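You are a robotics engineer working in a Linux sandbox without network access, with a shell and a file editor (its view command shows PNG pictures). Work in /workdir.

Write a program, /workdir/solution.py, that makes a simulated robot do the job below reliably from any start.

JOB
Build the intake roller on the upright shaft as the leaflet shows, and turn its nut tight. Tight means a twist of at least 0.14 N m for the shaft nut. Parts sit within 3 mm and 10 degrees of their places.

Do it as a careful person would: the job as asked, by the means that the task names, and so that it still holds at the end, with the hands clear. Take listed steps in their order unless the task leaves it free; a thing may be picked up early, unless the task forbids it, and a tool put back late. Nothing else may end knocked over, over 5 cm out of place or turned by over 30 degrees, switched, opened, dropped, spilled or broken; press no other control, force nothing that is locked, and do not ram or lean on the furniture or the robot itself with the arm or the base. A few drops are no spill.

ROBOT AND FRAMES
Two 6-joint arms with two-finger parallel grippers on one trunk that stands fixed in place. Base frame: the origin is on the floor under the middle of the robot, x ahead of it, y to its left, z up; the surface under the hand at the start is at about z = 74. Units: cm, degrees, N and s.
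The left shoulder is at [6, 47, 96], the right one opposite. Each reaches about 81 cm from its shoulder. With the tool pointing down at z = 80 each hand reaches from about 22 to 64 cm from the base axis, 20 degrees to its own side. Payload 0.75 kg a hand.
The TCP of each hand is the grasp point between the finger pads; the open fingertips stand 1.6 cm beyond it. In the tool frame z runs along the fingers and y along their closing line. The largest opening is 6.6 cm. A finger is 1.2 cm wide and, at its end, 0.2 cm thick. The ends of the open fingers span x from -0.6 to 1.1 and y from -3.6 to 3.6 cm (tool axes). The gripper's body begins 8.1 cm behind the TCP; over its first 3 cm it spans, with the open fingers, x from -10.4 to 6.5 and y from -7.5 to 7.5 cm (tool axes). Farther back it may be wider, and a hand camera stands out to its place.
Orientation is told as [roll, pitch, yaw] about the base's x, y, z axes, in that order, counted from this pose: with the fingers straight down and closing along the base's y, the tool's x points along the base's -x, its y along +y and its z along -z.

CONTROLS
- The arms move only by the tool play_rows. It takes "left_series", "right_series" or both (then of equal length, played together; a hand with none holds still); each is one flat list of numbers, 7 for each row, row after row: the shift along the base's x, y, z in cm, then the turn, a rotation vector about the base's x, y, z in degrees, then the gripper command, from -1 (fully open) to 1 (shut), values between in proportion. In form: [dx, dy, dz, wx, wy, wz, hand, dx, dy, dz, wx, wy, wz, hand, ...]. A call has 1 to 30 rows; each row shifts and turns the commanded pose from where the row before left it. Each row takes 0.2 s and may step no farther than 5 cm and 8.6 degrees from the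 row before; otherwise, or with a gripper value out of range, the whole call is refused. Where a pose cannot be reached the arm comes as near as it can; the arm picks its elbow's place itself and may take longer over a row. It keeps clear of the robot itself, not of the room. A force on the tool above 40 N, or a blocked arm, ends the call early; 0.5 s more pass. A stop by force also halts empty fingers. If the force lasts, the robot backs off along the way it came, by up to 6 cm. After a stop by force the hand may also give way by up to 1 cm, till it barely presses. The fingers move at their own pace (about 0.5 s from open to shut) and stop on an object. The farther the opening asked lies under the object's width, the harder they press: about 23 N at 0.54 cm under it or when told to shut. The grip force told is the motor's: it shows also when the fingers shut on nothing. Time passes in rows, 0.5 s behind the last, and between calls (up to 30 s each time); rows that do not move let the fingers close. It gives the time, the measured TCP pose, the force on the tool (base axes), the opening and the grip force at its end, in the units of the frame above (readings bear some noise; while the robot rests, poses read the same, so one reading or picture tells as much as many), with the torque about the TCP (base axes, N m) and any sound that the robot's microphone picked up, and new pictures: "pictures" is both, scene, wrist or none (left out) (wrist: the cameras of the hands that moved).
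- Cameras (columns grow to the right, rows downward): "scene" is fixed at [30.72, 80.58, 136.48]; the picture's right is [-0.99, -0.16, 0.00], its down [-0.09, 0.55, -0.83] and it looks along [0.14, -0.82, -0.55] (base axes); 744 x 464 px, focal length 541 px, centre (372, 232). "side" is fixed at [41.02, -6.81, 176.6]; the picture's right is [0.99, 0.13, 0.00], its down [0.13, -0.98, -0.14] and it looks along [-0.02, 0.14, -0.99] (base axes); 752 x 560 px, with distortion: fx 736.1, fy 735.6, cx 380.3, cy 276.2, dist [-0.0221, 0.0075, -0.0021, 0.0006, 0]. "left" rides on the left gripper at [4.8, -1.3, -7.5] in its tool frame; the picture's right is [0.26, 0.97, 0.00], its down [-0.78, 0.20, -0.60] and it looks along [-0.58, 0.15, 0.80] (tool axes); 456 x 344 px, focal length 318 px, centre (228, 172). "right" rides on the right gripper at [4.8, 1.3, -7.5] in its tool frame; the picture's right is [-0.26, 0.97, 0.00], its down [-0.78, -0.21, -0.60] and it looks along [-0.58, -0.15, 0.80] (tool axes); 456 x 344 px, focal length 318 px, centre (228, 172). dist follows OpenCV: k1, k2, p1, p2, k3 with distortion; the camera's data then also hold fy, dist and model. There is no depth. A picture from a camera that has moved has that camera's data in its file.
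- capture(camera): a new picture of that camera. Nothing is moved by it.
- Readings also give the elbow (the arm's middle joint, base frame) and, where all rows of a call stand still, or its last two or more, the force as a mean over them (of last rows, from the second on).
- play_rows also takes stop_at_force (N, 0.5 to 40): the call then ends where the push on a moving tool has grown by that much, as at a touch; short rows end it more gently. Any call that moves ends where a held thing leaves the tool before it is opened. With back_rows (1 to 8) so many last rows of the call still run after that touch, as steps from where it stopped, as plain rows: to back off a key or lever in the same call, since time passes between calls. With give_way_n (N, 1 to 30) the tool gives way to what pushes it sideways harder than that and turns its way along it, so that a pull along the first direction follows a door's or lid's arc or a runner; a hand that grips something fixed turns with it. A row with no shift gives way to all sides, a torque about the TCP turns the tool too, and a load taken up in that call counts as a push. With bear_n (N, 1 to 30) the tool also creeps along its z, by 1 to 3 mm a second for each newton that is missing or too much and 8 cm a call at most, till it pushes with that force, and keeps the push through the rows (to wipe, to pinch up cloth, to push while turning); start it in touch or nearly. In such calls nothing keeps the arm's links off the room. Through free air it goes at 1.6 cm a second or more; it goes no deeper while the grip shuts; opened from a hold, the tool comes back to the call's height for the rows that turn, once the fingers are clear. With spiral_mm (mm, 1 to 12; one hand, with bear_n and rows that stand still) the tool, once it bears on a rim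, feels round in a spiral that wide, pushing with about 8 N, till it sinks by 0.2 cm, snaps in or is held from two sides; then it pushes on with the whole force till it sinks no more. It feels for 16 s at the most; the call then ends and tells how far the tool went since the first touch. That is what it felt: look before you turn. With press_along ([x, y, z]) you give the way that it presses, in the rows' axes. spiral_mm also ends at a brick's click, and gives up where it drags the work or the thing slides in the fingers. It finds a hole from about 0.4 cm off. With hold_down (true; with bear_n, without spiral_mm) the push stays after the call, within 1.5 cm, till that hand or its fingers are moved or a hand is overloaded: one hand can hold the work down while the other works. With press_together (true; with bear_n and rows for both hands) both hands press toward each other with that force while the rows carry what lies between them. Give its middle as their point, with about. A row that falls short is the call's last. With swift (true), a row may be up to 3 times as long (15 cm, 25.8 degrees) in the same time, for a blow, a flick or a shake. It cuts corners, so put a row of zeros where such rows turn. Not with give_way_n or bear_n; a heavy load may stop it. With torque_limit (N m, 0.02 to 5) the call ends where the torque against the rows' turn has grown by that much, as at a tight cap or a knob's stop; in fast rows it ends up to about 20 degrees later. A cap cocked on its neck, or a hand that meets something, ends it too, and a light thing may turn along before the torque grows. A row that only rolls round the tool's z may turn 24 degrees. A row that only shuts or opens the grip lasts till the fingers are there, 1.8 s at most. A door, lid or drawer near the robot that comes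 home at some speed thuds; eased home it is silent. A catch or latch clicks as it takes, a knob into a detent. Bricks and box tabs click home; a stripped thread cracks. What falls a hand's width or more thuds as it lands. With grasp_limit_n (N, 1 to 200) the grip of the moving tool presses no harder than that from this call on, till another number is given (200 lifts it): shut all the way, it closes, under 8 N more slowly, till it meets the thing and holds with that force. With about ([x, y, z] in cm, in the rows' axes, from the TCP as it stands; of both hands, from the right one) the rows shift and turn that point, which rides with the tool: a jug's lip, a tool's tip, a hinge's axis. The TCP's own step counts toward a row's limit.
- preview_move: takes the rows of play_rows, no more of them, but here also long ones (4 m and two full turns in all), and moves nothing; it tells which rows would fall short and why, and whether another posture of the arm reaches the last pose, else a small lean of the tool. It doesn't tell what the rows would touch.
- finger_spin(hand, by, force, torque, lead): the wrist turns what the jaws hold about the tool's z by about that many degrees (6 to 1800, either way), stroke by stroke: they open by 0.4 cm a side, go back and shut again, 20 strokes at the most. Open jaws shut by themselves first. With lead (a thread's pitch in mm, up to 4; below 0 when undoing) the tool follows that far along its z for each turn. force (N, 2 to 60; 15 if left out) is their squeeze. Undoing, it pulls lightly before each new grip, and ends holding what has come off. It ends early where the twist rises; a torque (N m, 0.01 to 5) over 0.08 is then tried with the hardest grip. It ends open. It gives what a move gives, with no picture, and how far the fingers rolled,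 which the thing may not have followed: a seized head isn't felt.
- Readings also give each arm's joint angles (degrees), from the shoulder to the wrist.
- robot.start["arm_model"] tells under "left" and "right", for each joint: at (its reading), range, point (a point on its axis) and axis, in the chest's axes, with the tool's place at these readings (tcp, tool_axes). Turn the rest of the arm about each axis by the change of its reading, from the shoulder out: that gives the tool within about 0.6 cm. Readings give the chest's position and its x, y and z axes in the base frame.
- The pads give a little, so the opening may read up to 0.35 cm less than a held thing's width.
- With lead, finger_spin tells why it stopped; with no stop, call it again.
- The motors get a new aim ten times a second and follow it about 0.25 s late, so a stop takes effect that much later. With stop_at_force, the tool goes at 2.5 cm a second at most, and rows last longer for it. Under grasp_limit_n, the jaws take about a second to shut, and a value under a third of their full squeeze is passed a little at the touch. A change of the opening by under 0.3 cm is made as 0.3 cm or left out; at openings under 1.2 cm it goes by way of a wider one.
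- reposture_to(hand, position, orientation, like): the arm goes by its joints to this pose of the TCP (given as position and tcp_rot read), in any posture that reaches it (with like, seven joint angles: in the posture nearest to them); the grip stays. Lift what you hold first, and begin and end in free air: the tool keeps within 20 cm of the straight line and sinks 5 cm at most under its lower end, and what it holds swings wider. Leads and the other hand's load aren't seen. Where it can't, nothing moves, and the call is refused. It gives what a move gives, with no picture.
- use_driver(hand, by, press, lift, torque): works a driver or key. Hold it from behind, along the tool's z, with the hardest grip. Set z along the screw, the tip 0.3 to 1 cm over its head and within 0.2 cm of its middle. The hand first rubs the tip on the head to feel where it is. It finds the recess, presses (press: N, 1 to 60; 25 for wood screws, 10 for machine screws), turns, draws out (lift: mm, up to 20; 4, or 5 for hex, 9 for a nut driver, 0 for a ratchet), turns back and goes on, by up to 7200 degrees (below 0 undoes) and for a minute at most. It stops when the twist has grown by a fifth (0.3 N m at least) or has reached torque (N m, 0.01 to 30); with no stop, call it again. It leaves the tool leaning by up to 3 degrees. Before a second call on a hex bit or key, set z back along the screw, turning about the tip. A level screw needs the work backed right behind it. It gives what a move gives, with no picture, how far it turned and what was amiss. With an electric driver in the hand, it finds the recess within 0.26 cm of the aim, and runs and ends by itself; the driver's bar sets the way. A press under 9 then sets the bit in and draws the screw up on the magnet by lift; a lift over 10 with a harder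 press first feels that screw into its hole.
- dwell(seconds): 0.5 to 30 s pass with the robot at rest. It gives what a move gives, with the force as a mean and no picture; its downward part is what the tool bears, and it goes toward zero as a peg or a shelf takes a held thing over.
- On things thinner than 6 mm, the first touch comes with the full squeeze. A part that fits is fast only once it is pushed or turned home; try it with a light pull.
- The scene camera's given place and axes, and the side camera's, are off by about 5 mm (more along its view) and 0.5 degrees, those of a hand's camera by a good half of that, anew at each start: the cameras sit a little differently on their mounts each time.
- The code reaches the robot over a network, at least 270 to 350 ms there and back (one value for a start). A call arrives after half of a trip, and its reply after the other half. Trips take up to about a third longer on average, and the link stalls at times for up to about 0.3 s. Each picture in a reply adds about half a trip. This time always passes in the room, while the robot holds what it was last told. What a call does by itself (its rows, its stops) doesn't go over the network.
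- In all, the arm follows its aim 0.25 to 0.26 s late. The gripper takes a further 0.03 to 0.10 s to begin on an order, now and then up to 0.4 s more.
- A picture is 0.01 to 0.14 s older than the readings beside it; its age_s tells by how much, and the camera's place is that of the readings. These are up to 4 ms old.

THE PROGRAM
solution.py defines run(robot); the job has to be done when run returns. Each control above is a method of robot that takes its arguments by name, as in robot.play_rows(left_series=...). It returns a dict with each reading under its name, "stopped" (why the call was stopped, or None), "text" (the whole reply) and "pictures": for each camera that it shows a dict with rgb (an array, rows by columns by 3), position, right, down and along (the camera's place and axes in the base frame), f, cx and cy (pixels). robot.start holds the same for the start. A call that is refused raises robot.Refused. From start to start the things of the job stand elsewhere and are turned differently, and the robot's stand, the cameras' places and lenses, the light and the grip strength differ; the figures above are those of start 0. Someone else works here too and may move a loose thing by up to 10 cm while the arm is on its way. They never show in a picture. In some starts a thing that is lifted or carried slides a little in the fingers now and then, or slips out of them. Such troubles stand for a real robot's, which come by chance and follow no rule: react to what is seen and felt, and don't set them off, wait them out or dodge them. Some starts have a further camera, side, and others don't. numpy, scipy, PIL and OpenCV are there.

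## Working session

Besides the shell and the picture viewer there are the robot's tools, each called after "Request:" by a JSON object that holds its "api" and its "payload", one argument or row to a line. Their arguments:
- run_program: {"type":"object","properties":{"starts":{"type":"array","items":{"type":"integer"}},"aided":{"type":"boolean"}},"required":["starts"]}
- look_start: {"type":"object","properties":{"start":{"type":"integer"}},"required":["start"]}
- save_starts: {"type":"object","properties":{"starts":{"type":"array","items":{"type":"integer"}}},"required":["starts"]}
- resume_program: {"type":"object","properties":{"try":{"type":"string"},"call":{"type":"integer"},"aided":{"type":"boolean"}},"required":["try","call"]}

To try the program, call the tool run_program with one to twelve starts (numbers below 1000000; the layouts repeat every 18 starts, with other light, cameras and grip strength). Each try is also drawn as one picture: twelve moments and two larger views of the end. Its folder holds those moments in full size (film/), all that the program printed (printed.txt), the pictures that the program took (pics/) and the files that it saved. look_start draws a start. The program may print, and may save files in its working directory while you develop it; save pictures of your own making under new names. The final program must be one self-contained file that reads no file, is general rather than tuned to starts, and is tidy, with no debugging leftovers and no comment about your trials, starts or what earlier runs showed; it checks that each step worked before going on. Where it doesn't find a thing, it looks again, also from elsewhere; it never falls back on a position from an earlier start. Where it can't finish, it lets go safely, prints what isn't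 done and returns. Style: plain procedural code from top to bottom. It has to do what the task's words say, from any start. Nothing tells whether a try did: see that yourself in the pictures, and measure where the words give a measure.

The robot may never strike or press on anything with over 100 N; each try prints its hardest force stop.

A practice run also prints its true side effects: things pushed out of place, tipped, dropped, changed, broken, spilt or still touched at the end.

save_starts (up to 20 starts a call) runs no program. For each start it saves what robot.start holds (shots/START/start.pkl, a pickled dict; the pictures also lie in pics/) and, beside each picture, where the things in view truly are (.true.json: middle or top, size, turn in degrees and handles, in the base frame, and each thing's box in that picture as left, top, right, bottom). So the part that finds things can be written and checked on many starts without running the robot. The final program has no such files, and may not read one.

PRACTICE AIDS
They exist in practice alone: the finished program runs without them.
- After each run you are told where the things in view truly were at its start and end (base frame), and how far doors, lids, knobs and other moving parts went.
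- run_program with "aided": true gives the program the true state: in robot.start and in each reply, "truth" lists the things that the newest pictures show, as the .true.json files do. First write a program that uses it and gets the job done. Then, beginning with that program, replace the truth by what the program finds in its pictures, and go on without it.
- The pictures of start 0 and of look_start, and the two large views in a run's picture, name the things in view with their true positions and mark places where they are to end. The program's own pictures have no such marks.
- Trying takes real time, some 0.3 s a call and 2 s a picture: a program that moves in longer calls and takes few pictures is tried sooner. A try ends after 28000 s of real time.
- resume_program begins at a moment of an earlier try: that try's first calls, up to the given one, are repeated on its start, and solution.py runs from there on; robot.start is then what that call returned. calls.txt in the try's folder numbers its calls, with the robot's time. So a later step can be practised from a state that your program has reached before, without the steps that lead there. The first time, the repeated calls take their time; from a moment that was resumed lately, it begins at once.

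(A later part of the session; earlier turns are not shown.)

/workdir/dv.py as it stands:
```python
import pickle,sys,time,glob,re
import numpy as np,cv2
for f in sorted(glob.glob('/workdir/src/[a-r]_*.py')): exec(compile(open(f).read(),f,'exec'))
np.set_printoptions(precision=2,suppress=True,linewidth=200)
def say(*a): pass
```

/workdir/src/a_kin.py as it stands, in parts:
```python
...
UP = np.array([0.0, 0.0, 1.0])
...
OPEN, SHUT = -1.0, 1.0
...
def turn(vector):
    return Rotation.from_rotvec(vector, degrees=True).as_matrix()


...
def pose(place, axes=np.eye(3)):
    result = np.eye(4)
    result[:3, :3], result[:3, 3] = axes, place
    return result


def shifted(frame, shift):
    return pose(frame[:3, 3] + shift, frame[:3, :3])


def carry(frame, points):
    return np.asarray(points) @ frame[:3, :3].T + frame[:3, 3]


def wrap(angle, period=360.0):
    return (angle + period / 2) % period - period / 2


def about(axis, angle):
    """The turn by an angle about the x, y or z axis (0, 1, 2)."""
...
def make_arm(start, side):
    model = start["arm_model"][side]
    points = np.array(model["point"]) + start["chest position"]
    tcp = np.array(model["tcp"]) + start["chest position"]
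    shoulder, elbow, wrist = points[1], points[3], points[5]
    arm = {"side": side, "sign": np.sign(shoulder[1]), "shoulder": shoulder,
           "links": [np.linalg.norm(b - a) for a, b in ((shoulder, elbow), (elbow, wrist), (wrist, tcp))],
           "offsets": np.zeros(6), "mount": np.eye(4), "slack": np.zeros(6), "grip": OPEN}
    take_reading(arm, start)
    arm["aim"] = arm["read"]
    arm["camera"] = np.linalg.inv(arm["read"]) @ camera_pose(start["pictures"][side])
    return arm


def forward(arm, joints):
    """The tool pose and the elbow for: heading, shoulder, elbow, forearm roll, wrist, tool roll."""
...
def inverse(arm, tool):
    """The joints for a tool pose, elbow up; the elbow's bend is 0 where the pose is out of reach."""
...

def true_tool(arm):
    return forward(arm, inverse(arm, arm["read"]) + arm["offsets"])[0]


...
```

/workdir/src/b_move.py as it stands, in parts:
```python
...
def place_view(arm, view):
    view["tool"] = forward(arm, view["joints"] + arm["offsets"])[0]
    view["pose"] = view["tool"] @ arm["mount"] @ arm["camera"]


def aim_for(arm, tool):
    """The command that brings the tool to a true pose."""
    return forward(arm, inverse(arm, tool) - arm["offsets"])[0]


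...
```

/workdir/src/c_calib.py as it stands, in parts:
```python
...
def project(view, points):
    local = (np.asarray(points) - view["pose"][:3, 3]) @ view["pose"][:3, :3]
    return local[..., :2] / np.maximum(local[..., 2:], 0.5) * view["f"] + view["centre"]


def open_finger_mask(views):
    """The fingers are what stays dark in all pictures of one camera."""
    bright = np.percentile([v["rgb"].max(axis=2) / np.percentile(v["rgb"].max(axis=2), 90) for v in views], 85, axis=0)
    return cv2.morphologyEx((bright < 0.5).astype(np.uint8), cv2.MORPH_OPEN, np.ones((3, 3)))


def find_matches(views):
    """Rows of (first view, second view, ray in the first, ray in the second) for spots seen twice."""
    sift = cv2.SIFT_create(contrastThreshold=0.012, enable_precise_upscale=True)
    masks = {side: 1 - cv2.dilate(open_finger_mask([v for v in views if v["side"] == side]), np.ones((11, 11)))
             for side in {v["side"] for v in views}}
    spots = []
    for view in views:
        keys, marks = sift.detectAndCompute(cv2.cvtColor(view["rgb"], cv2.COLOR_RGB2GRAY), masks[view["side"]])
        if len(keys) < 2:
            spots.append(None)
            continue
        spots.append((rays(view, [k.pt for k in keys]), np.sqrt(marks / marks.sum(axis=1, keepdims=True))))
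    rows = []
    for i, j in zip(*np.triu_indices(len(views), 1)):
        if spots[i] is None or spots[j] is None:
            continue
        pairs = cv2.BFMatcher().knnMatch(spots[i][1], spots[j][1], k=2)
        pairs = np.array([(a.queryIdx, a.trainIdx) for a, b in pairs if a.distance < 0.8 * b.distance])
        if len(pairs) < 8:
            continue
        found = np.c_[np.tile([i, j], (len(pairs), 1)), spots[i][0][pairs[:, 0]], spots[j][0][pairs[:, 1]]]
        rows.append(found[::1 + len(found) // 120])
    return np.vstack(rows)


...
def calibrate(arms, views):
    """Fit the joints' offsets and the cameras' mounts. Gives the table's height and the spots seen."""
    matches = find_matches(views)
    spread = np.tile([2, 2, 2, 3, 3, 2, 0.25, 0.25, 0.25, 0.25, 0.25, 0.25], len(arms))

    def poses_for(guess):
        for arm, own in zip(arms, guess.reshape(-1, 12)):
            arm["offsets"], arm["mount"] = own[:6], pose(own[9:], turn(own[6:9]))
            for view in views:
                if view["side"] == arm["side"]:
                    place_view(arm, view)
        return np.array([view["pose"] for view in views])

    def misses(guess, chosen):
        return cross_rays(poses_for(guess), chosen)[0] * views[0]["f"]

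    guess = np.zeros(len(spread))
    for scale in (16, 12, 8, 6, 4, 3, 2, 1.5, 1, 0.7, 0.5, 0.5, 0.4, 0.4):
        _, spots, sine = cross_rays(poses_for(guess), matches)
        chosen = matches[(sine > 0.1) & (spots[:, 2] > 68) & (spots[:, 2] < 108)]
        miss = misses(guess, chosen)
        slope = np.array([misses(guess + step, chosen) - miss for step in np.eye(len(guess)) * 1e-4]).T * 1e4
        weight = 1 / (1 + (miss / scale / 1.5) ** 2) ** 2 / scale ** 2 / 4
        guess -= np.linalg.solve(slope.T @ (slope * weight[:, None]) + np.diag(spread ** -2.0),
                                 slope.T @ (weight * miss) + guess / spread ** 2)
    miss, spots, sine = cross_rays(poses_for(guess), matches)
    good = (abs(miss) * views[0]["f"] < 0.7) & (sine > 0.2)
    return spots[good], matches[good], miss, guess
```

View /workdir/v/a.jpg

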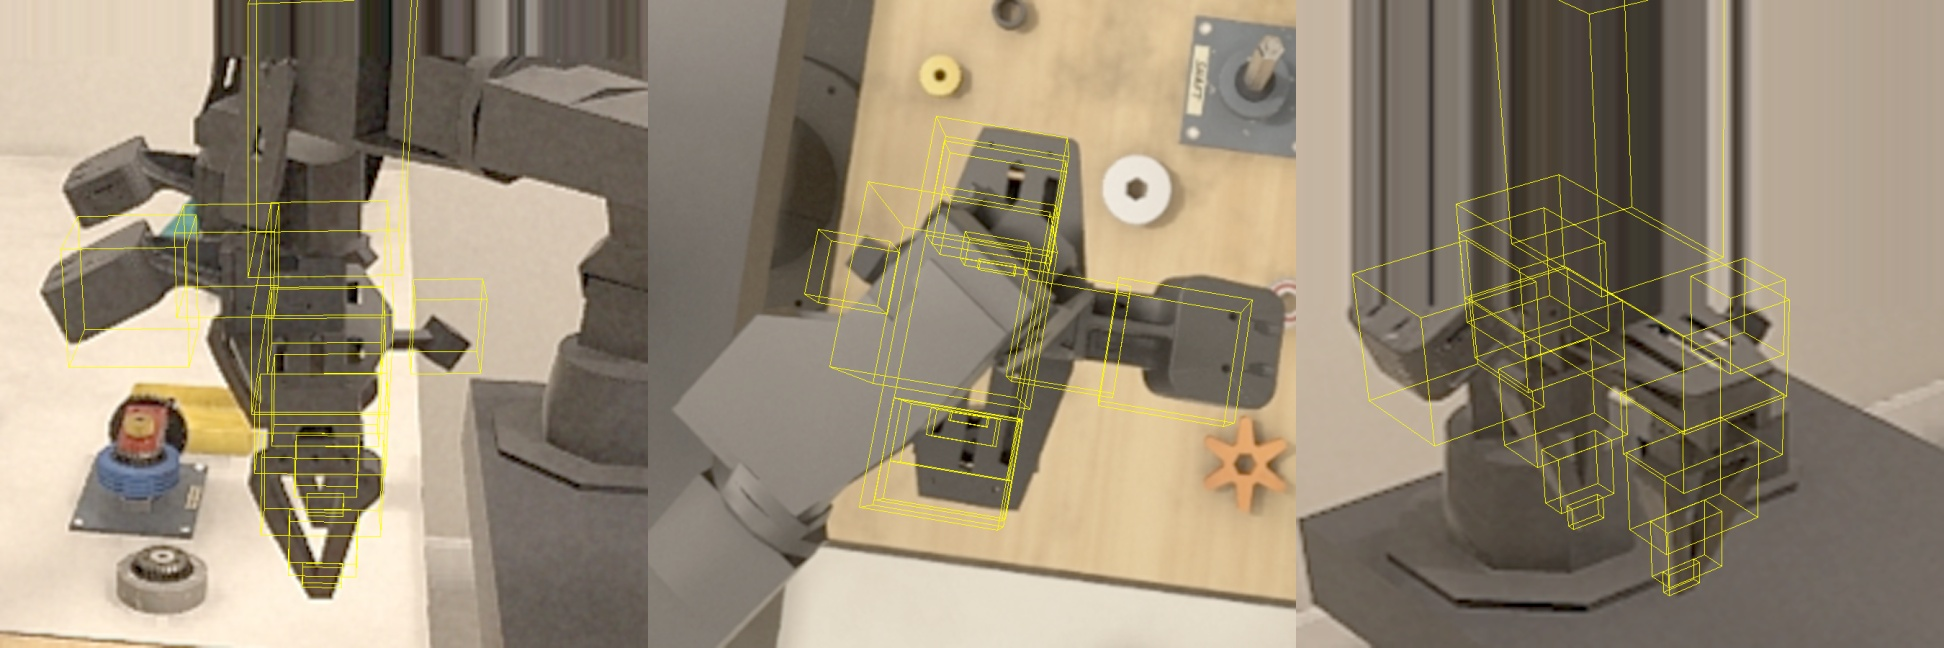

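```bash
cd /workdir; python3 - <<'E'
s=open('src/a_kin.py').read()
s=s.replace('''"offsets": np.zeros(6), "mount": np.eye(4), "slack": np.zeros(6), "grip": OPEN}''','''"offsets": np.zeros(6), "shift": np.zeros(3), "mount": np.eye(4), "grip": OPEN}''')
s=s.replace('''def true_tool(arm):
    return forward(arm, inverse(arm, arm["read"]) + arm["offsets"])[0]
''','''def tool_at(arm, joints):
    """The true tool pose at these joint readings."""
    return shifted(forward(arm, joints + arm["offsets"])[0], arm["shift"])


def joints_for(arm, tool):
    """The joint readings at a true tool pose."""
    return inverse(arm, shifted(tool, -arm["shift"])) - arm["offsets"]


def true_tool(arm):
    return tool_at(arm, inverse(arm, arm["read"]))
''')
open('src/a_kin.py','w').write(s)
s=open('src/b_move.py').read()
s=s.replace('''forward(arm, view["joints"] + arm["offsets"])[0]''','''tool_at(arm, view["joints"])''')
s=s.replace('''forward(arm, inverse(arm, tool) - arm["offsets"])[0]''','''forward(arm, joints_for(arm, tool))[0]''')
open('src/b_move.py','w').write(s)
s=open('src/c_calib.py').read()
s=s.replace('''[2, 2, 2, 3, 3, 2, 0.25, 0.25, 0.25, 0.25, 0.25, 0.25]''','''[1, 1, 1, 3, 3, 3] + [0.2] * 3 + [0.3] * 3 + [0.3] * 3''')
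s=s.replace('''guess.reshape(-1, 12)):
            arm["offsets"], arm["mount"] = own[:6], pose(own[9:], turn(own[6:9]))''','''guess.reshape(len(arms), -1)):
            arm["offsets"], arm["mount"], arm["shift"] = own[:6], pose(own[9:12], turn(own[6:9])), own[12:]''')
s=s.replace('''    masks = {side: 1 - cv2.dilate(open_finger_mask([v for v in views if v["side"] == side]), np.ones((11, 11)))
             for side in {v["side"] for v in views}}
''','')
s=s.replace('''masks[view["side"]])''','''
                                            cv2.erode(view["clear"], np.ones((7, 7))))''').replace('GRAY), \n','GRAY),\n')
s=s.replace('''def open_finger_mask(views):
    """The fingers are what stays dark in all pictures of one camera."""
    bright = np.percentile([v["rgb"].max(axis=2) / np.percentile(v["rgb"].max(axis=2), 90) for v in views], 85, axis=0)
    return cv2.morphologyEx((bright < 0.5).astype(np.uint8), cv2.MORPH_OPEN, np.ones((3, 3)))
''','''def clear_of_fingers(views):
    """A mask without the open fingers: they are what stays dark in the pictures of one camera."""
    bright = [v["rgb"].max(axis=2) / np.percentile(v["rgb"].max(axis=2), 90) for v in views]
    dark = (np.percentile(bright, 80, axis=0) < 0.5).astype(np.uint8)
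    return 1 - cv2.dilate(cv2.morphologyEx(dark, cv2.MORPH_OPEN, np.ones((3, 3))), np.ones((5, 5)))
''')
s=s.replace('''    return spots[good], matches[good], miss, guess
''','''    heights = spots[good, 2]
    table = 74.0
    for band in (1.0, 0.5, 0.3, 0.2, 0.2, 0.15):
        table = np.average(heights, weights=np.exp(-0.5 * ((heights - table) / band) ** 2) + 1e-12)
    return table, spots[good], matches[good]


''')
open('src/c_calib.py','w').write(s)
E
cat > src/d_vision.py <<'E'
# ---------------------------------------------------------------- the parts' shapes
# A part's frame has its origin in the middle of its underside, z up and x towards a flat of its bore.

def ring(radius, z, count=36):
    """Edge samples of a circle, as rows of point and tangent."""
    a = np.linspace(0, 2 * np.pi, count, endpoint=False)
    return np.c_[radius * np.cos(a), radius * np.sin(a), np.full(count, z), -np.sin(a), np.cos(a), np.zeros(count)]


def line(a, b, count):
    a, b = np.array(a, float), np.array(b, float)
    return np.c_[a + np.outer((np.arange(count) + 0.7) / (count + 0.4), b - a),
                 np.tile((b - a) / np.linalg.norm(b - a), (count, 1))]


def repeated(corners, z, count, times=6):
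    """Edge samples of a level chain of corners that is repeated round the axis."""
    chain = np.vstack([line([*a, z], [*b, z], count) for a, b in zip(corners, corners[1:])])
    return np.vstack([(chain.reshape(-1, 3) @ about(2, 360 * k / times).T).reshape(-1, 6) for k in range(times)])


def hexagon(apothem, z, count=6):
    return repeated([(apothem, -apothem / np.sqrt(3)), (apothem, apothem / np.sqrt(3))], z, count)


def wall(radius, low, high, eye):
    """What shows of an upright cylinder below its top: the near half of its foot and its two flanks."""
    foot = ring(radius, low)
    edges = [foot[foot[:, :2] @ eye[:2] > 1.05 * radius ** 2]]
    if np.hypot(*eye[:2]) > 1.5 * radius and high - low > 0.4:
        for way in (-1, 1):
            a = np.arctan2(eye[1], eye[0]) + way * np.arccos(radius / np.hypot(*eye[:2]))
            x, y = radius * np.cos(a), radius * np.sin(a)
            edges.append(line([x, y, low], [x, y, high], 4))
    return np.vstack(edges)


BORE = 0.675
STAR_ARM = [(0.93, -0.45), (2.75, -0.21), (2.86, 0.0), (2.75, 0.21), (0.93, 0.45)]
WINDOW = [(1.24, -0.37), (1.24, 0.37), (2.01, 0.83), (2.17, 0.0), (2.01, -0.83), (1.24, -0.37)]
SHAPES = {
    "pulley": {"radius": 2.15, "height": 1.7, "hex": True, "walls": [(2.15, 0.0, 0.12)],
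               "top": np.vstack([ring(2.15, 1.7, 48), hexagon(BORE, 1.7, 7)])},
    "spacer": {"radius": 1.1, "height": 1.6, "hex": False, "walls": [(1.1, 0.0, 1.6)],
               "top": np.vstack([ring(1.1, 1.6), ring(0.8, 1.6)])},
    "wheel": {"radius": 2.54, "height": 2.0, "hex": True, "walls": [(2.54, 0.0, 2.0)],
              "top": np.vstack([ring(2.54, 2.0, 48), hexagon(BORE, 2.0, 5), repeated(WINDOW, 2.0, 3)])},
    "star": {"radius": 2.88, "height": 1.4, "hex": True, "walls": [],
             "top": np.vstack([repeated(STAR_ARM[:2], 1.4, 8), repeated(STAR_ARM[1:4], 1.4, 1),
                               repeated(STAR_ARM[3:], 1.4, 8), hexagon(BORE, 1.4, 5)])},
    "bearing": {"radius": 1.43, "height": 0.9, "hex": True, "walls": [(1.58, 0.0, 0.15)],
                "top": np.vstack([ring(1.43, 0.9), ring(1.21, 0.9), ring(0.92, 0.9), hexagon(BORE, 0.9, 7)])},
    "nut": {"radius": 1.29, "height": 1.3, "hex": False, "walls": [(1.29, 0.0, 1.3)],
            "top": np.vstack([ring(1.29, 1.3), ring(0.42, 1.3, 24)])},
}
PLATE, SHAFT_FLAT, STUB_RADIUS = 4.15, 0.635, 0.38
COLLAR_TOP, HEX_TOP, SHAFT_TIP = 3.6, 16.05, 17.4


def outline(kind, eye):
    """The edges of a part that show from the eye, both in the part's frame."""
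    if kind == "plate":
        return np.vstack([repeated([(PLATE, -PLATE), (PLATE, PLATE)], 0.6, 20, 4), ring(1.3, COLLAR_TOP, 24)])
    if kind == "shaft":
        corners = np.array([about(2, 30 + 60 * k)[:2, 0] for k in range(6)]) * SHAFT_FLAT / np.cos(np.pi / 6)
        across = np.cross(np.c_[corners, np.zeros(6)], eye)[:, 2] / np.linalg.norm(corners - eye[:2], axis=1)
        shown = {np.argmax(across), np.argmin(across), *np.flatnonzero(corners @ eye[:2] > 0.3 * np.hypot(*eye[:2]))}
        rim = hexagon(SHAFT_FLAT, HEX_TOP, 5)
        return np.vstack([line([*corners[k], HEX_TOP - 5], [*corners[k], HEX_TOP], 16) for k in shown]
                         + [rim[rim[:, :2] @ eye[:2] > 0], ring(0.25, SHAFT_TIP, 16),
                            wall(STUB_RADIUS, HEX_TOP + 0.3, SHAFT_TIP - 0.2, eye)[-8:]])
    shape = SHAPES[kind]
    return np.vstack([shape["top"]] + [wall(*cylinder, eye) for cylinder in shape["walls"]])


# ---------------------------------------------------------------- fitting a shape to pictures

def sample(image, pixels, outside=0):
    """Interpolate an image at an array of pixels."""
    flat = pixels.reshape(-1, 2)
    rows = np.resize(flat, (-(-len(flat) // 1024), 1024, 2)).astype(np.float32)
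    values = cv2.remap(image, rows, None, cv2.INTER_LINEAR, borderValue=(outside,) * 4)
    return values.reshape(-1, *image.shape[2:])[:len(flat)].reshape(pixels.shape[:-1] + image.shape[2:])


def edge_strength(view, pixels, normals):
    """How sharply the picture changes across the given normals, more than along them."""
    if "slopes" not in view:
        soft = cv2.GaussianBlur(np.sqrt(view["rgb"].astype(np.float32) + 4), (0, 0), 0.9)
        view["slopes"] = [cv2.Sobel(soft, -1, 1, 0) / 8, cv2.Sobel(soft, -1, 0, 1) / 8]
    x, y = (sample(slope, pixels) for slope in view["slopes"])
    across = np.linalg.norm(x * normals[..., :1] + y * normals[..., 1:], axis=-1)
    along = np.linalg.norm(y * normals[..., :1] - x * normals[..., 1:], axis=-1)
    return np.maximum(across - 0.7 * along, 0)


def in_sight(view, pixels):
    return sample(view["clear"].astype(np.float32), pixels) > 0.99


def draw(view, edges, frames):
    """The pixels and normals of edge samples, for each of several poses of their part."""
    points = edges[:, :3] @ frames[:, :3, :3].transpose(0, 2, 1) + frames[:, None, :3, 3]
    pixels = project(view, points)
    along = project(view, points + 0.02 * edges[:, 3:] @ frames[:, :3, :3].transpose(0, 2, 1)) - pixels
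    return pixels, along[..., ::-1] * [-1, 1] / (np.linalg.norm(along, axis=-1, keepdims=True) + 1e-9)


def edges_for(view, kind, frame):
    return outline(kind, carry(np.linalg.inv(frame), view["pose"][:3, 3]))


def nudged(frame, changes, axes=np.eye(3), pivot=0.0):
    """Poses shifted along and turned about the axes, by rows of six, round a point on the part's own axis."""
    changes = np.atleast_2d(changes)
    frames = np.tile(np.eye(4), (len(changes), 1, 1))
    frames[:, :3, :3] = turn(changes[:, 3:] @ axes.T) @ frame[:3, :3]
    frames[:, :3, 3] = carry(frame, pivot * UP) + changes[:, :3] @ axes.T - pivot * frames[:, :3, 2]
    return frames


def lattice(*ranges):
    """All rows of six within the given (half width, step) pairs; 0 stands for no range."""
    steps = [np.arange(-round(r[0] / r[1]), round(r[0] / r[1]) + 1) * r[1] if r else [0.0] for r in ranges]
    return np.stack(np.meshgrid(*steps), axis=-1).reshape(-1, 6)


def edge_score(views, kind, frames):
    """For each pose: how much of the outline lies on edges in the pictures, from 0 to 1."""
    total, count = np.zeros(len(frames)), np.full(len(frames), 5.0)
    for view in views:
        pixels, normals = draw(view, edges_for(view, kind, frames[len(frames) // 2]), frames)
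        strength, seen = edge_strength(view, pixels, normals), in_sight(view, pixels)
        total += (seen * strength / (strength + 0.25)).sum(axis=1)
        count += seen.sum(axis=1)
    return total / count


def refine(views, kind, frame, change, spread, axes=np.eye(3), pivot=0.0):
    """Draw the outline onto the nearest edges. Gives the change of pose and the share of edges found."""
    spread = np.maximum(spread, 1e-4)
    change, found = np.array(change, float), np.zeros(1)
    for span in (3.0, 2.5, 2.0, 1.5, 1.5, 1.5):
        frames = nudged(frame, change + np.vstack([np.zeros(6), np.eye(6) * 0.01]), axes, pivot)
        steps = np.linspace(-span, span, 25)
        slopes, gaps, peaks = [], [], []
        for view in views:
            pixels, normals = draw(view, edges_for(view, kind, frames[0]), frames)
            seen = in_sight(view, pixels[0])
            if not seen.any():
                continue
            pixels, normal = pixels[:, seen], normals[0, seen]
            profile = edge_strength(view, pixels[0][:, None] + steps[:, None] * normal[:, None], normal[:, None])
            summit = np.zeros(profile.shape, bool)
            summit[:, 1:-1] = (profile[:, 1:-1] >= profile[:, 2:]) & (profile[:, 1:-1] > profile[:, :-2])
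            best = np.argmax(summit * np.sqrt(profile) * np.exp(-0.5 * (steps / span) ** 2), axis=1)
            peaks.append((summit * profile)[np.arange(len(best)), best])
            gaps.append(steps[best])
            slopes.append(((pixels[1:] - pixels[0]) * normal).sum(axis=2).T / 0.01)
        if not slopes:
            break
        slope, gap, peak = np.vstack(slopes), np.concatenate(gaps), np.concatenate(peaks)
        weight = peak / (peak + 0.25) / (1 + (gap / (0.4 * span)) ** 2) * 0.5
        change += np.linalg.solve(slope.T @ (slope * weight[:, None]) + np.diag(spread ** -2.0),
                                  slope.T @ (weight * gap) - change / spread ** 2)
        found = (peak > 0.1) & (abs(gap) < 1.0)
    return change, found.mean()


def fit(views, kind, frame, changes, spread, axes=np.eye(3), pivot=0.0):
    """The best of the tried changes of a part's pose, refined. Gives the pose and the share of edges found."""
    scores = np.concatenate([edge_score(views, kind, nudged(frame, some, axes, pivot))
                             for some in np.array_split(changes, 1 + len(changes) // 1500)])
    change, support = refine(views, kind, frame, changes[np.argmax(scores)], spread, axes, pivot)
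    return nudged(frame, change, axes, pivot)[0], support


def yaw_of(frame):
    return np.degrees(np.arctan2(frame[1, 0], frame[0, 0]))


E
cat > ov.py <<'E'
def overlay(v,kind,F,size=300,label=''):
    px,_=draw(v,edges_for(v,kind,F),F[None]); px=px[0]
    c=(px.min(0)+px.max(0))/2; h=max(np.ptp(px,axis=0).max()*.6,12); k=size/2/h
    M=np.array([[k,0,size/2-k*c[0]],[0,k,size/2-k*c[1]]])
    im=cv2.warpAffine(v['rgb'][:,:,::-1].copy(),M,(size,size),flags=cv2.INTER_CUBIC)
    im=(255*(im/255.)**.8).astype(np.uint8)
    for u in (px-c)*k+size/2: cv2.circle(im,tuple(np.round(u*8).astype(int)),7,(255,0,255),-1,cv2.LINE_AA,3)
    cv2.putText(im,label,(3,14),0,.45,(255,255,0),1)
    return im
def sheet(ims,out='v/a.jpg',cols=6):
    ims=list(ims)
    while len(ims)%cols: ims.append(ims[0]*0)
    cv2.imwrite(out,np.vstack([np.hstack(ims[i:i+cols]) for i in range(0,len(ims),cols)]))
KIND={'belt pulley':'pulley','black spacer':'spacer','green intake wheel':'wheel','orange star wheel':'star','roller bearing':'bearing','shaft nut':'nut'}
E
echo "exec(open('/workdir/ov.py').read())" >> dv.py
cat > t8.py <<'E'
exec(open('dv.py').read())
arms,views=pickle.load(open('runs/007_start12/survey.pkl','rb')); _,close=pickle.load(open('runs/007_start12/close.pkl','rb'))
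for a in arms:
    a['shift']=np.zeros(3); own=[v for v in views if v['side']==a['side']]; a['clear']=clear_of_fingers(own)
    for v in own: v['clear']=a['clear']
table,spots,m=calibrate(arms,views); print(table,[(a['offsets'],a['shift'],a['mount'][:3,3]) for a in arms])
for t,v in close: place_view(arms[0],v); v['clear']=arms[0]['clear']
ims=[]
for k in range(0,15,3):
    t=close[k][0]; kind=KIND[t['name']]; F0=pose([*t['centre'][:2],table])
    for vs in ([close[k][1]],[close[k+1][1]],[close[k+2][1]],[c[1] for c in close[k:k+3]]):
        t0=time.time()
        F,sup=fit(vs,kind,F0,lattice((.8,.08),(.8,.08),0,0,0,(30,6) if SHAPES[kind]['hex'] else 0),[2,2,.15,0,0,100])
        print(kind,F[:3,3]-[*t['centre'][:2],74],round(wrap(yaw_of(F)-t['yaw'],60),1),round(sup,2),round(time.time()-t0,2))
    ims+=[overlay(v,kind,F) for v in vs]
vs=[c[1] for c in close[:21]]+views
F,sup=fit([close[20][1]],'plate',pose([46,8,table]),lattice((.8,.1),(.8,.1),0,0,0,(6,3)),[2,2,.15,0,0,100]); print(F[:3,3],yaw_of(F),sup)
ims+=[overlay(v,'plate',F) for v in (close[20][1],close[12][1],close[5][1],close[11][1])]
for vs in [[c[1]] for c in close[15:20]]+[[c[1] for c in close[15:20]]]:
    G,sup=fit(vs,'shaft',F,lattice((.3,.05),(.3,.05),0,0,0,(30,6)),[.3,.3,.1,0,0,100]); print(G[:3,3],yaw_of(G),sup)
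ims+=[overlay(v,'shaft',G) for v in vs]
sheet(ims)
E
python3 t8.py
```

```text
74.10623458775419 [(array([ 0.14, -0.15,  0.1 , -2.46, -0.28,  2.5 ]), array([-0.01,  0.14,  0.05]), array([-0.33,  0.11,  0.28])), (array([-0.26, -0.21,  0.46, -1.21,  2.35,  0.23]), array([ 0.01, -0.14, -0.05]), array([-0.05, -0.09, -0.  ]))]
pulley [-0.45 -0.36  0.03] -1.2 0.94 0.09
pulley [-0.42 -0.37  0.04] 0.2 0.89 0.09
pulley [-0.38 -0.36  0.02] -0.1 0.97 0.09
pulley [-0.43 -0.37  0.05] -0.2 0.87 0.25
wheel [-0.19 -0.49  0.13] -0.5 0.87 0.17
wheel [-0.19 -0.5   0.13] -0.1 0.81 0.16
wheel [-0.17 -0.53  0.12] -0.5 0.85 0.17
wheel [-0.19 -0.49  0.15] -0.4 0.82 0.47
star [-0.36 -0.39  0.07] -2.8 0.58 0.12
star [-0.34 -0.4   0.06] -2.8 0.55 0.12
star [-0.46 -0.24  0.17] 2.2 0.38 0.12
star [-0.36 -0.38  0.07] 2.4 0.49 0.37
spacer [-0.36 -0.61  0.02] 10.7 0.94 0.01
spacer [-0.37 -0.64  0.03] 10.4 0.94 0.01
spacer [-0.35 -0.68  0.05] 10.4 0.99 0.01
spacer [-0.35 -0.59  0.09] 14.1 0.86 0.03
bearing [-0.32 -0.47  0.13] -0.4 0.89 0.15
bearing [-0.33 -0.48  0.12] -1.1 0.8 0.15
bearing [-0.31 -0.43  0.16] -0.8 0.76 0.15
bearing [-0.32 -0.47  0.14] -0.8 0.77 0.42
[45.29  7.7  74.2 ] -0.5255095099573569 0.5643564356435643
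[45.56  7.44 74.22] -31.6669700163145 0.6990291262135923
[45.15  7.88 74.26] -6.727788649413066 0.6372549019607843
[45.55  7.47 74.23] -31.2887464075538 0.8058252427184466
[45.52  7.42 74.24] 27.16594318998657 0.6551724137931034
[45.46  7.57 74.23] -30.479742838162153 0.7572815533980582
[45.56  7.44 74.21] -31.431485472162635 0.6933867735470942
```

View /workdir/v/a.jpg

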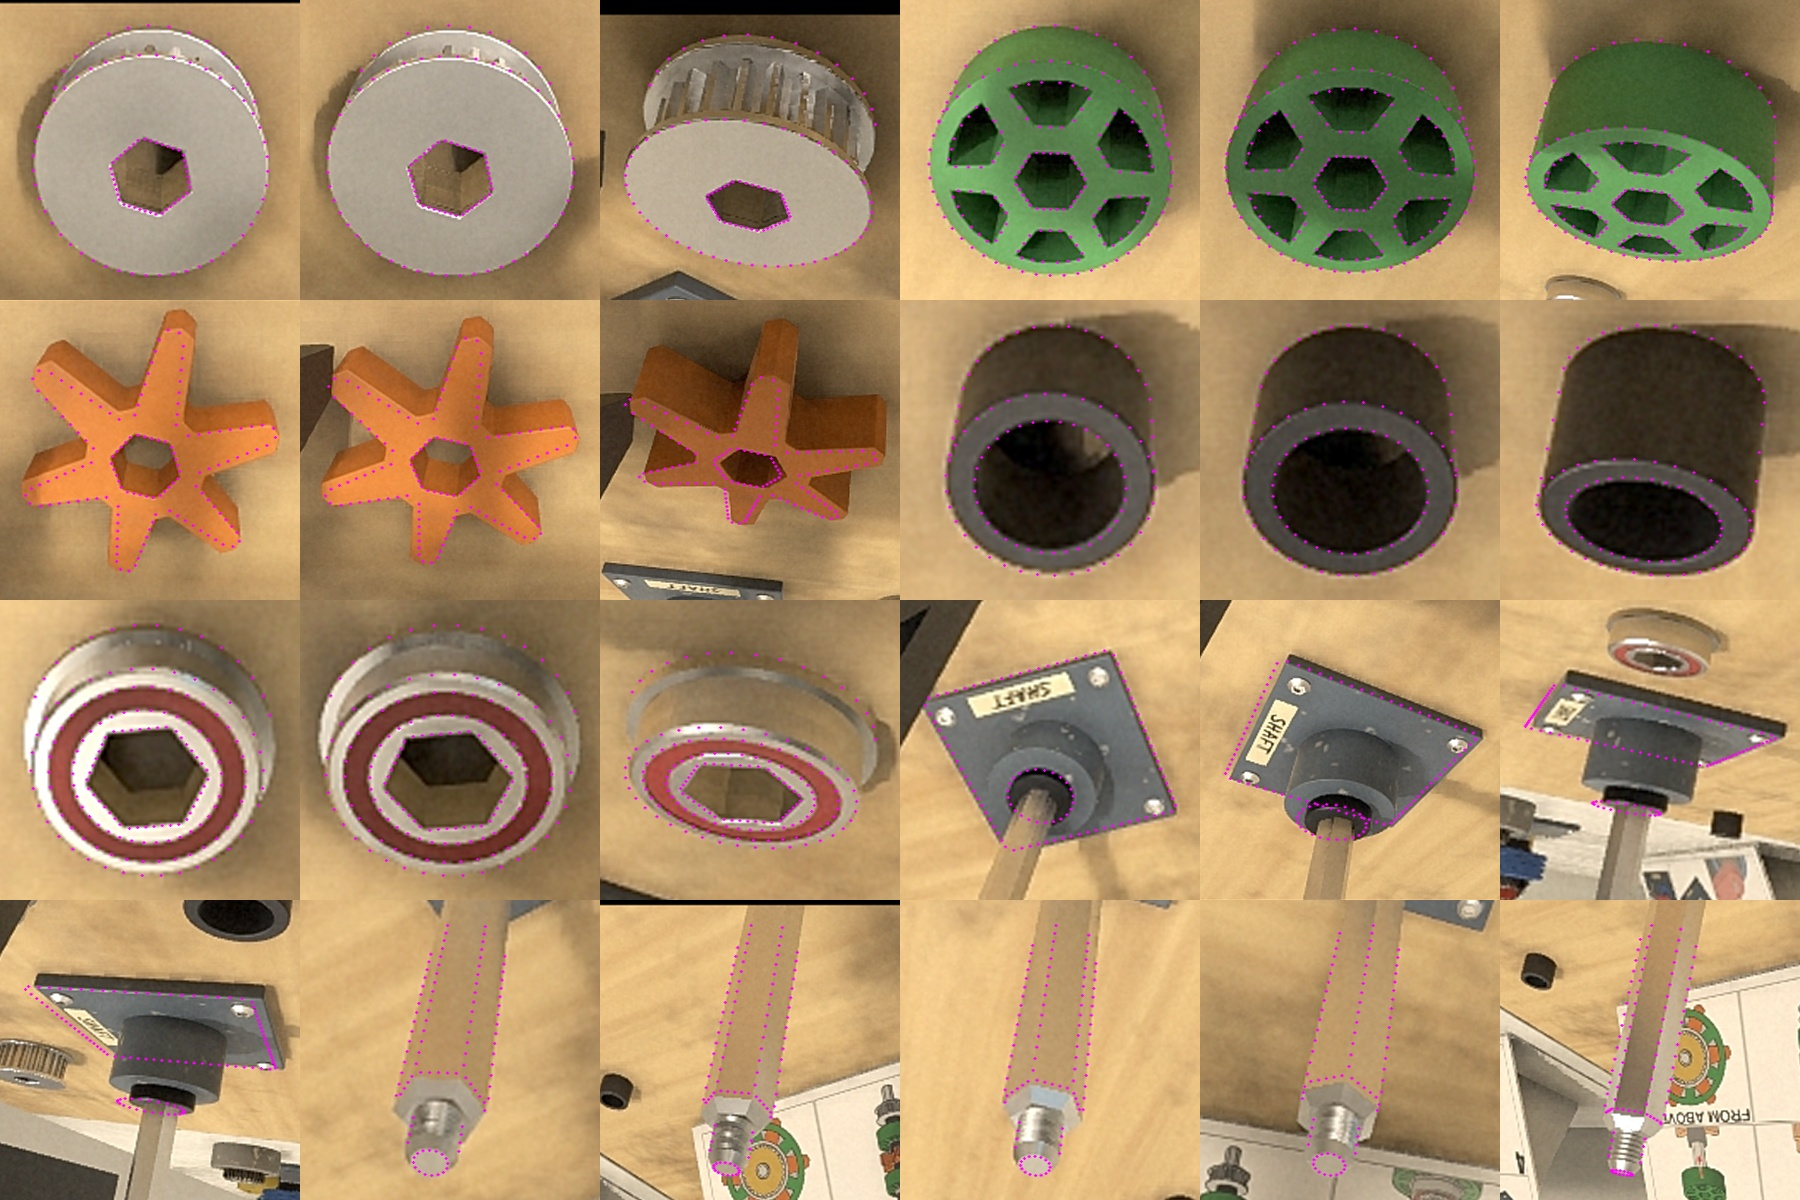

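```bash
cd /workdir && ls && ls src && cat src/a_kin.py src/b_move.py
```

```text
ba.py
dv.py
fitk.py
fitk2.py
fitk2b.py
lib0.py
mont.py
ov.py
pics
runs
sheet.py
shots
solution.py
src
start0
t1.py
t2.py
t3.py
t4.py
t5.py
t6.py
t7.py
t8.py
v
a_kin.py
b_move.py
c_calib.py
d_vision.py
dev.py
t_survey.py
"""Build the intake roller on the upright hex shaft and turn its nut tight.

Units are cm, degrees and N. A pose is a 4 x 4 matrix in the base frame. The joints read some degrees
off, so both arms are first calibrated with their own cameras; from then on every pose is a true one.
"""
import cv2
import numpy as np
from scipy.optimize import least_squares
from scipy.spatial.transform import Rotation

UP = np.array([0.0, 0.0, 1.0])
TOOL_DOWN = np.diag([-1.0, 1.0, -1.0])
OPEN, SHUT = -1.0, 1.0
FULL_OPENING = 6.6


class Trouble(Exception):
    """A step that cannot be carried out."""


# ---------------------------------------------------------------- poses and kinematics

def turn(vector):
    return Rotation.from_rotvec(vector, degrees=True).as_matrix()


def turn_of(matrix):
    return Rotation.from_matrix(matrix).as_rotvec(degrees=True)


def pose(place, axes=np.eye(3)):
    result = np.eye(4)
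    result[:3, :3], result[:3, 3] = axes, place
    return result


def shifted(frame, shift):
    return pose(frame[:3, 3] + shift, frame[:3, :3])


def carry(frame, points):
    return np.asarray(points) @ frame[:3, :3].T + frame[:3, 3]


def wrap(angle, period=360.0):
    return (angle + period / 2) % period - period / 2


def about(axis, angle):
    """The turn by an angle about the x, y or z axis (0, 1, 2)."""
    c, s = np.cos(np.radians(angle)), np.sin(np.radians(angle))
    i, j = (axis + 1) % 3, (axis + 2) % 3
    result = np.eye(3)
    result[i, i], result[i, j], result[j, i], result[j, j] = c, -s, s, c
    return result


def leaning(heading, lean):
    """Tool axes with a level closing line and the fingers leaning towards the heading."""
    return about(2, heading) @ about(1, -lean) @ TOOL_DOWN


def make_arm(start, side):
    model = start["arm_model"][side]
    points = np.array(model["point"]) + start["chest position"]
    tcp = np.array(model["tcp"]) + start["chest position"]
    shoulder, elbow, wrist = points[1], points[3], points[5]
    arm = {"side": side, "sign": np.sign(shoulder[1]), "shoulder": shoulder,
           "links": [np.linalg.norm(b - a) for a, b in ((shoulder, elbow), (elbow, wrist), (wrist, tcp))],
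           "offsets": np.zeros(6), "shift": np.zeros(3), "mount": np.eye(4), "grip": OPEN}
    take_reading(arm, start)
    arm["aim"] = arm["read"]
    arm["camera"] = np.linalg.inv(arm["read"]) @ camera_pose(start["pictures"][side])
    return arm


def forward(arm, joints):
    """The tool pose and the elbow for: heading, shoulder, elbow, forearm roll, wrist, tool roll."""
    upper, fore, hand = arm["links"]
    axes = about(2, joints[0]) @ about(1, joints[1])
    elbow = arm["shoulder"] + upper * axes[:, 2]
    axes = axes @ about(1, joints[2])
    wrist = elbow + fore * axes[:, 2]
    axes = axes @ about(2, joints[3]) @ about(1, joints[4]) @ about(2, joints[5])
    return pose(wrist + hand * axes[:, 2], axes), elbow


def inverse(arm, tool):
    """The joints for a tool pose, elbow up; the elbow's bend is 0 where the pose is out of reach."""
    upper, fore, hand = arm["links"]
    x, y, z = tool[:3, 3] - hand * tool[:3, 2] - arm["shoulder"]
    bend = np.arccos(np.clip((x * x + y * y + z * z - upper ** 2 - fore ** 2) / (2 * upper * fore), -1, 1))
    shoulder = np.arctan2(np.hypot(x, y), z) - np.arctan2(fore * np.sin(bend), upper + fore * np.cos(bend))
    joints = np.degrees([np.arctan2(y, x), shoulder, bend])
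    m = (about(2, joints[0]) @ about(1, joints[1] + joints[2])).T @ tool[:3, :3]
    wrist = [np.arctan2(m[1, 2], m[0, 2]), np.arccos(np.clip(m[2, 2], -1, 1)), np.arctan2(m[2, 1], -m[2, 0])]
    return np.r_[joints, np.degrees(wrist)]


def tool_at(arm, joints):
    """The true tool pose at these joint readings."""
    return shifted(forward(arm, joints + arm["offsets"])[0], arm["shift"])


def joints_for(arm, tool):
    """The joint readings at a true tool pose."""
    return inverse(arm, shifted(tool, -arm["shift"])) - arm["offsets"]


def true_tool(arm):
    return tool_at(arm, inverse(arm, arm["read"]))


def camera_pose(picture):
    axes = np.array([picture["right"], picture["down"], picture["along"]]).T
    return pose(picture["position"], Rotation.from_matrix(axes).as_matrix())


# ---------------------------------------------------------------- moving

def take_reading(arm, reply):
    side = arm["side"]
    axes = Rotation.from_euler("xyz", reply[side + "_tcp_rot"], degrees=True).as_matrix() @ TOOL_DOWN
    arm["read"] = pose(reply[side + "_position"], axes)
    arm["angles"] = list(reply[side + "_joint angles"])
    arm["width"] = reply[side + "_width"]
    arm["force"] = np.array(reply.get(side + "_mean force", reply[side + "_ft_force"]))
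    arm["moment"] = np.array(reply[side + "_moment"])


def play(robot, arm, aims, speed=4.0, rest=1, **options):
    """Lead the commanded pose through the aims. False if the robot stopped on the way."""
    rows, last = [], arm["aim"]
    for aim in aims:
        step = np.r_[aim[:3, 3] - last[:3, 3], turn_of(aim[:3, :3] @ last[:3, :3].T)]
        count = int(max(1, np.ceil(np.linalg.norm(step[:3]) / speed), np.ceil(np.linalg.norm(step[3:]) / 8)))
        rows += [np.r_[step / count, arm["grip"]]] * count
        last = aim
    rows += [np.r_[np.zeros(6), arm["grip"]]] * rest
    for first in range(0, len(rows), 30):
        series = {arm["side"] + "_series": np.concatenate(rows[first:first + 30]).tolist()}
        reply = robot.play_rows(**series, **options)
        take_reading(arm, reply)
        if reply["stopped"] or "out of reach" in reply["text"]:
            arm["aim"] = arm["read"]
            return False
    arm["aim"] = last
    return True


def look(robot, arm):
    """A picture of the arm's camera, with the camera's true pose."""
    reply = robot.play_rows(**{arm["side"] + "_series": [0.0] * 6 + [arm["grip"]]}, pictures="wrist")
    take_reading(arm, reply)
    picture = reply["pictures"][arm["side"]]
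    view = {"rgb": picture["rgb"], "f": picture["f"], "centre": np.array([picture["cx"], picture["cy"]]) - 0.5,
            "side": arm["side"], "width": arm["width"],
            "joints": inverse(arm, camera_pose(picture) @ np.linalg.inv(arm["camera"]))}
    place_view(arm, view)
    return view


def place_view(arm, view):
    view["tool"] = tool_at(arm, view["joints"])
    view["pose"] = view["tool"] @ arm["mount"] @ arm["camera"]


def aim_for(arm, tool):
    """The command that brings the tool to a true pose."""
    return forward(arm, joints_for(arm, tool))[0]


def go(robot, arm, *tools, **options):
    return play(robot, arm, [aim_for(arm, tool) for tool in tools], **options)


def reposture(robot, arm, aim):
    """Go to a commanded pose by the joints, which also makes the command known exactly."""
    angles = Rotation.from_matrix(aim[:3, :3] @ TOOL_DOWN).as_euler("xyz", degrees=True)
    take_reading(arm, robot.reposture_to(hand=arm["side"], position=aim[:3, 3].tolist(), orientation=angles.tolist(),
                                         like=arm["angles"]))
    arm["aim"] = aim
```

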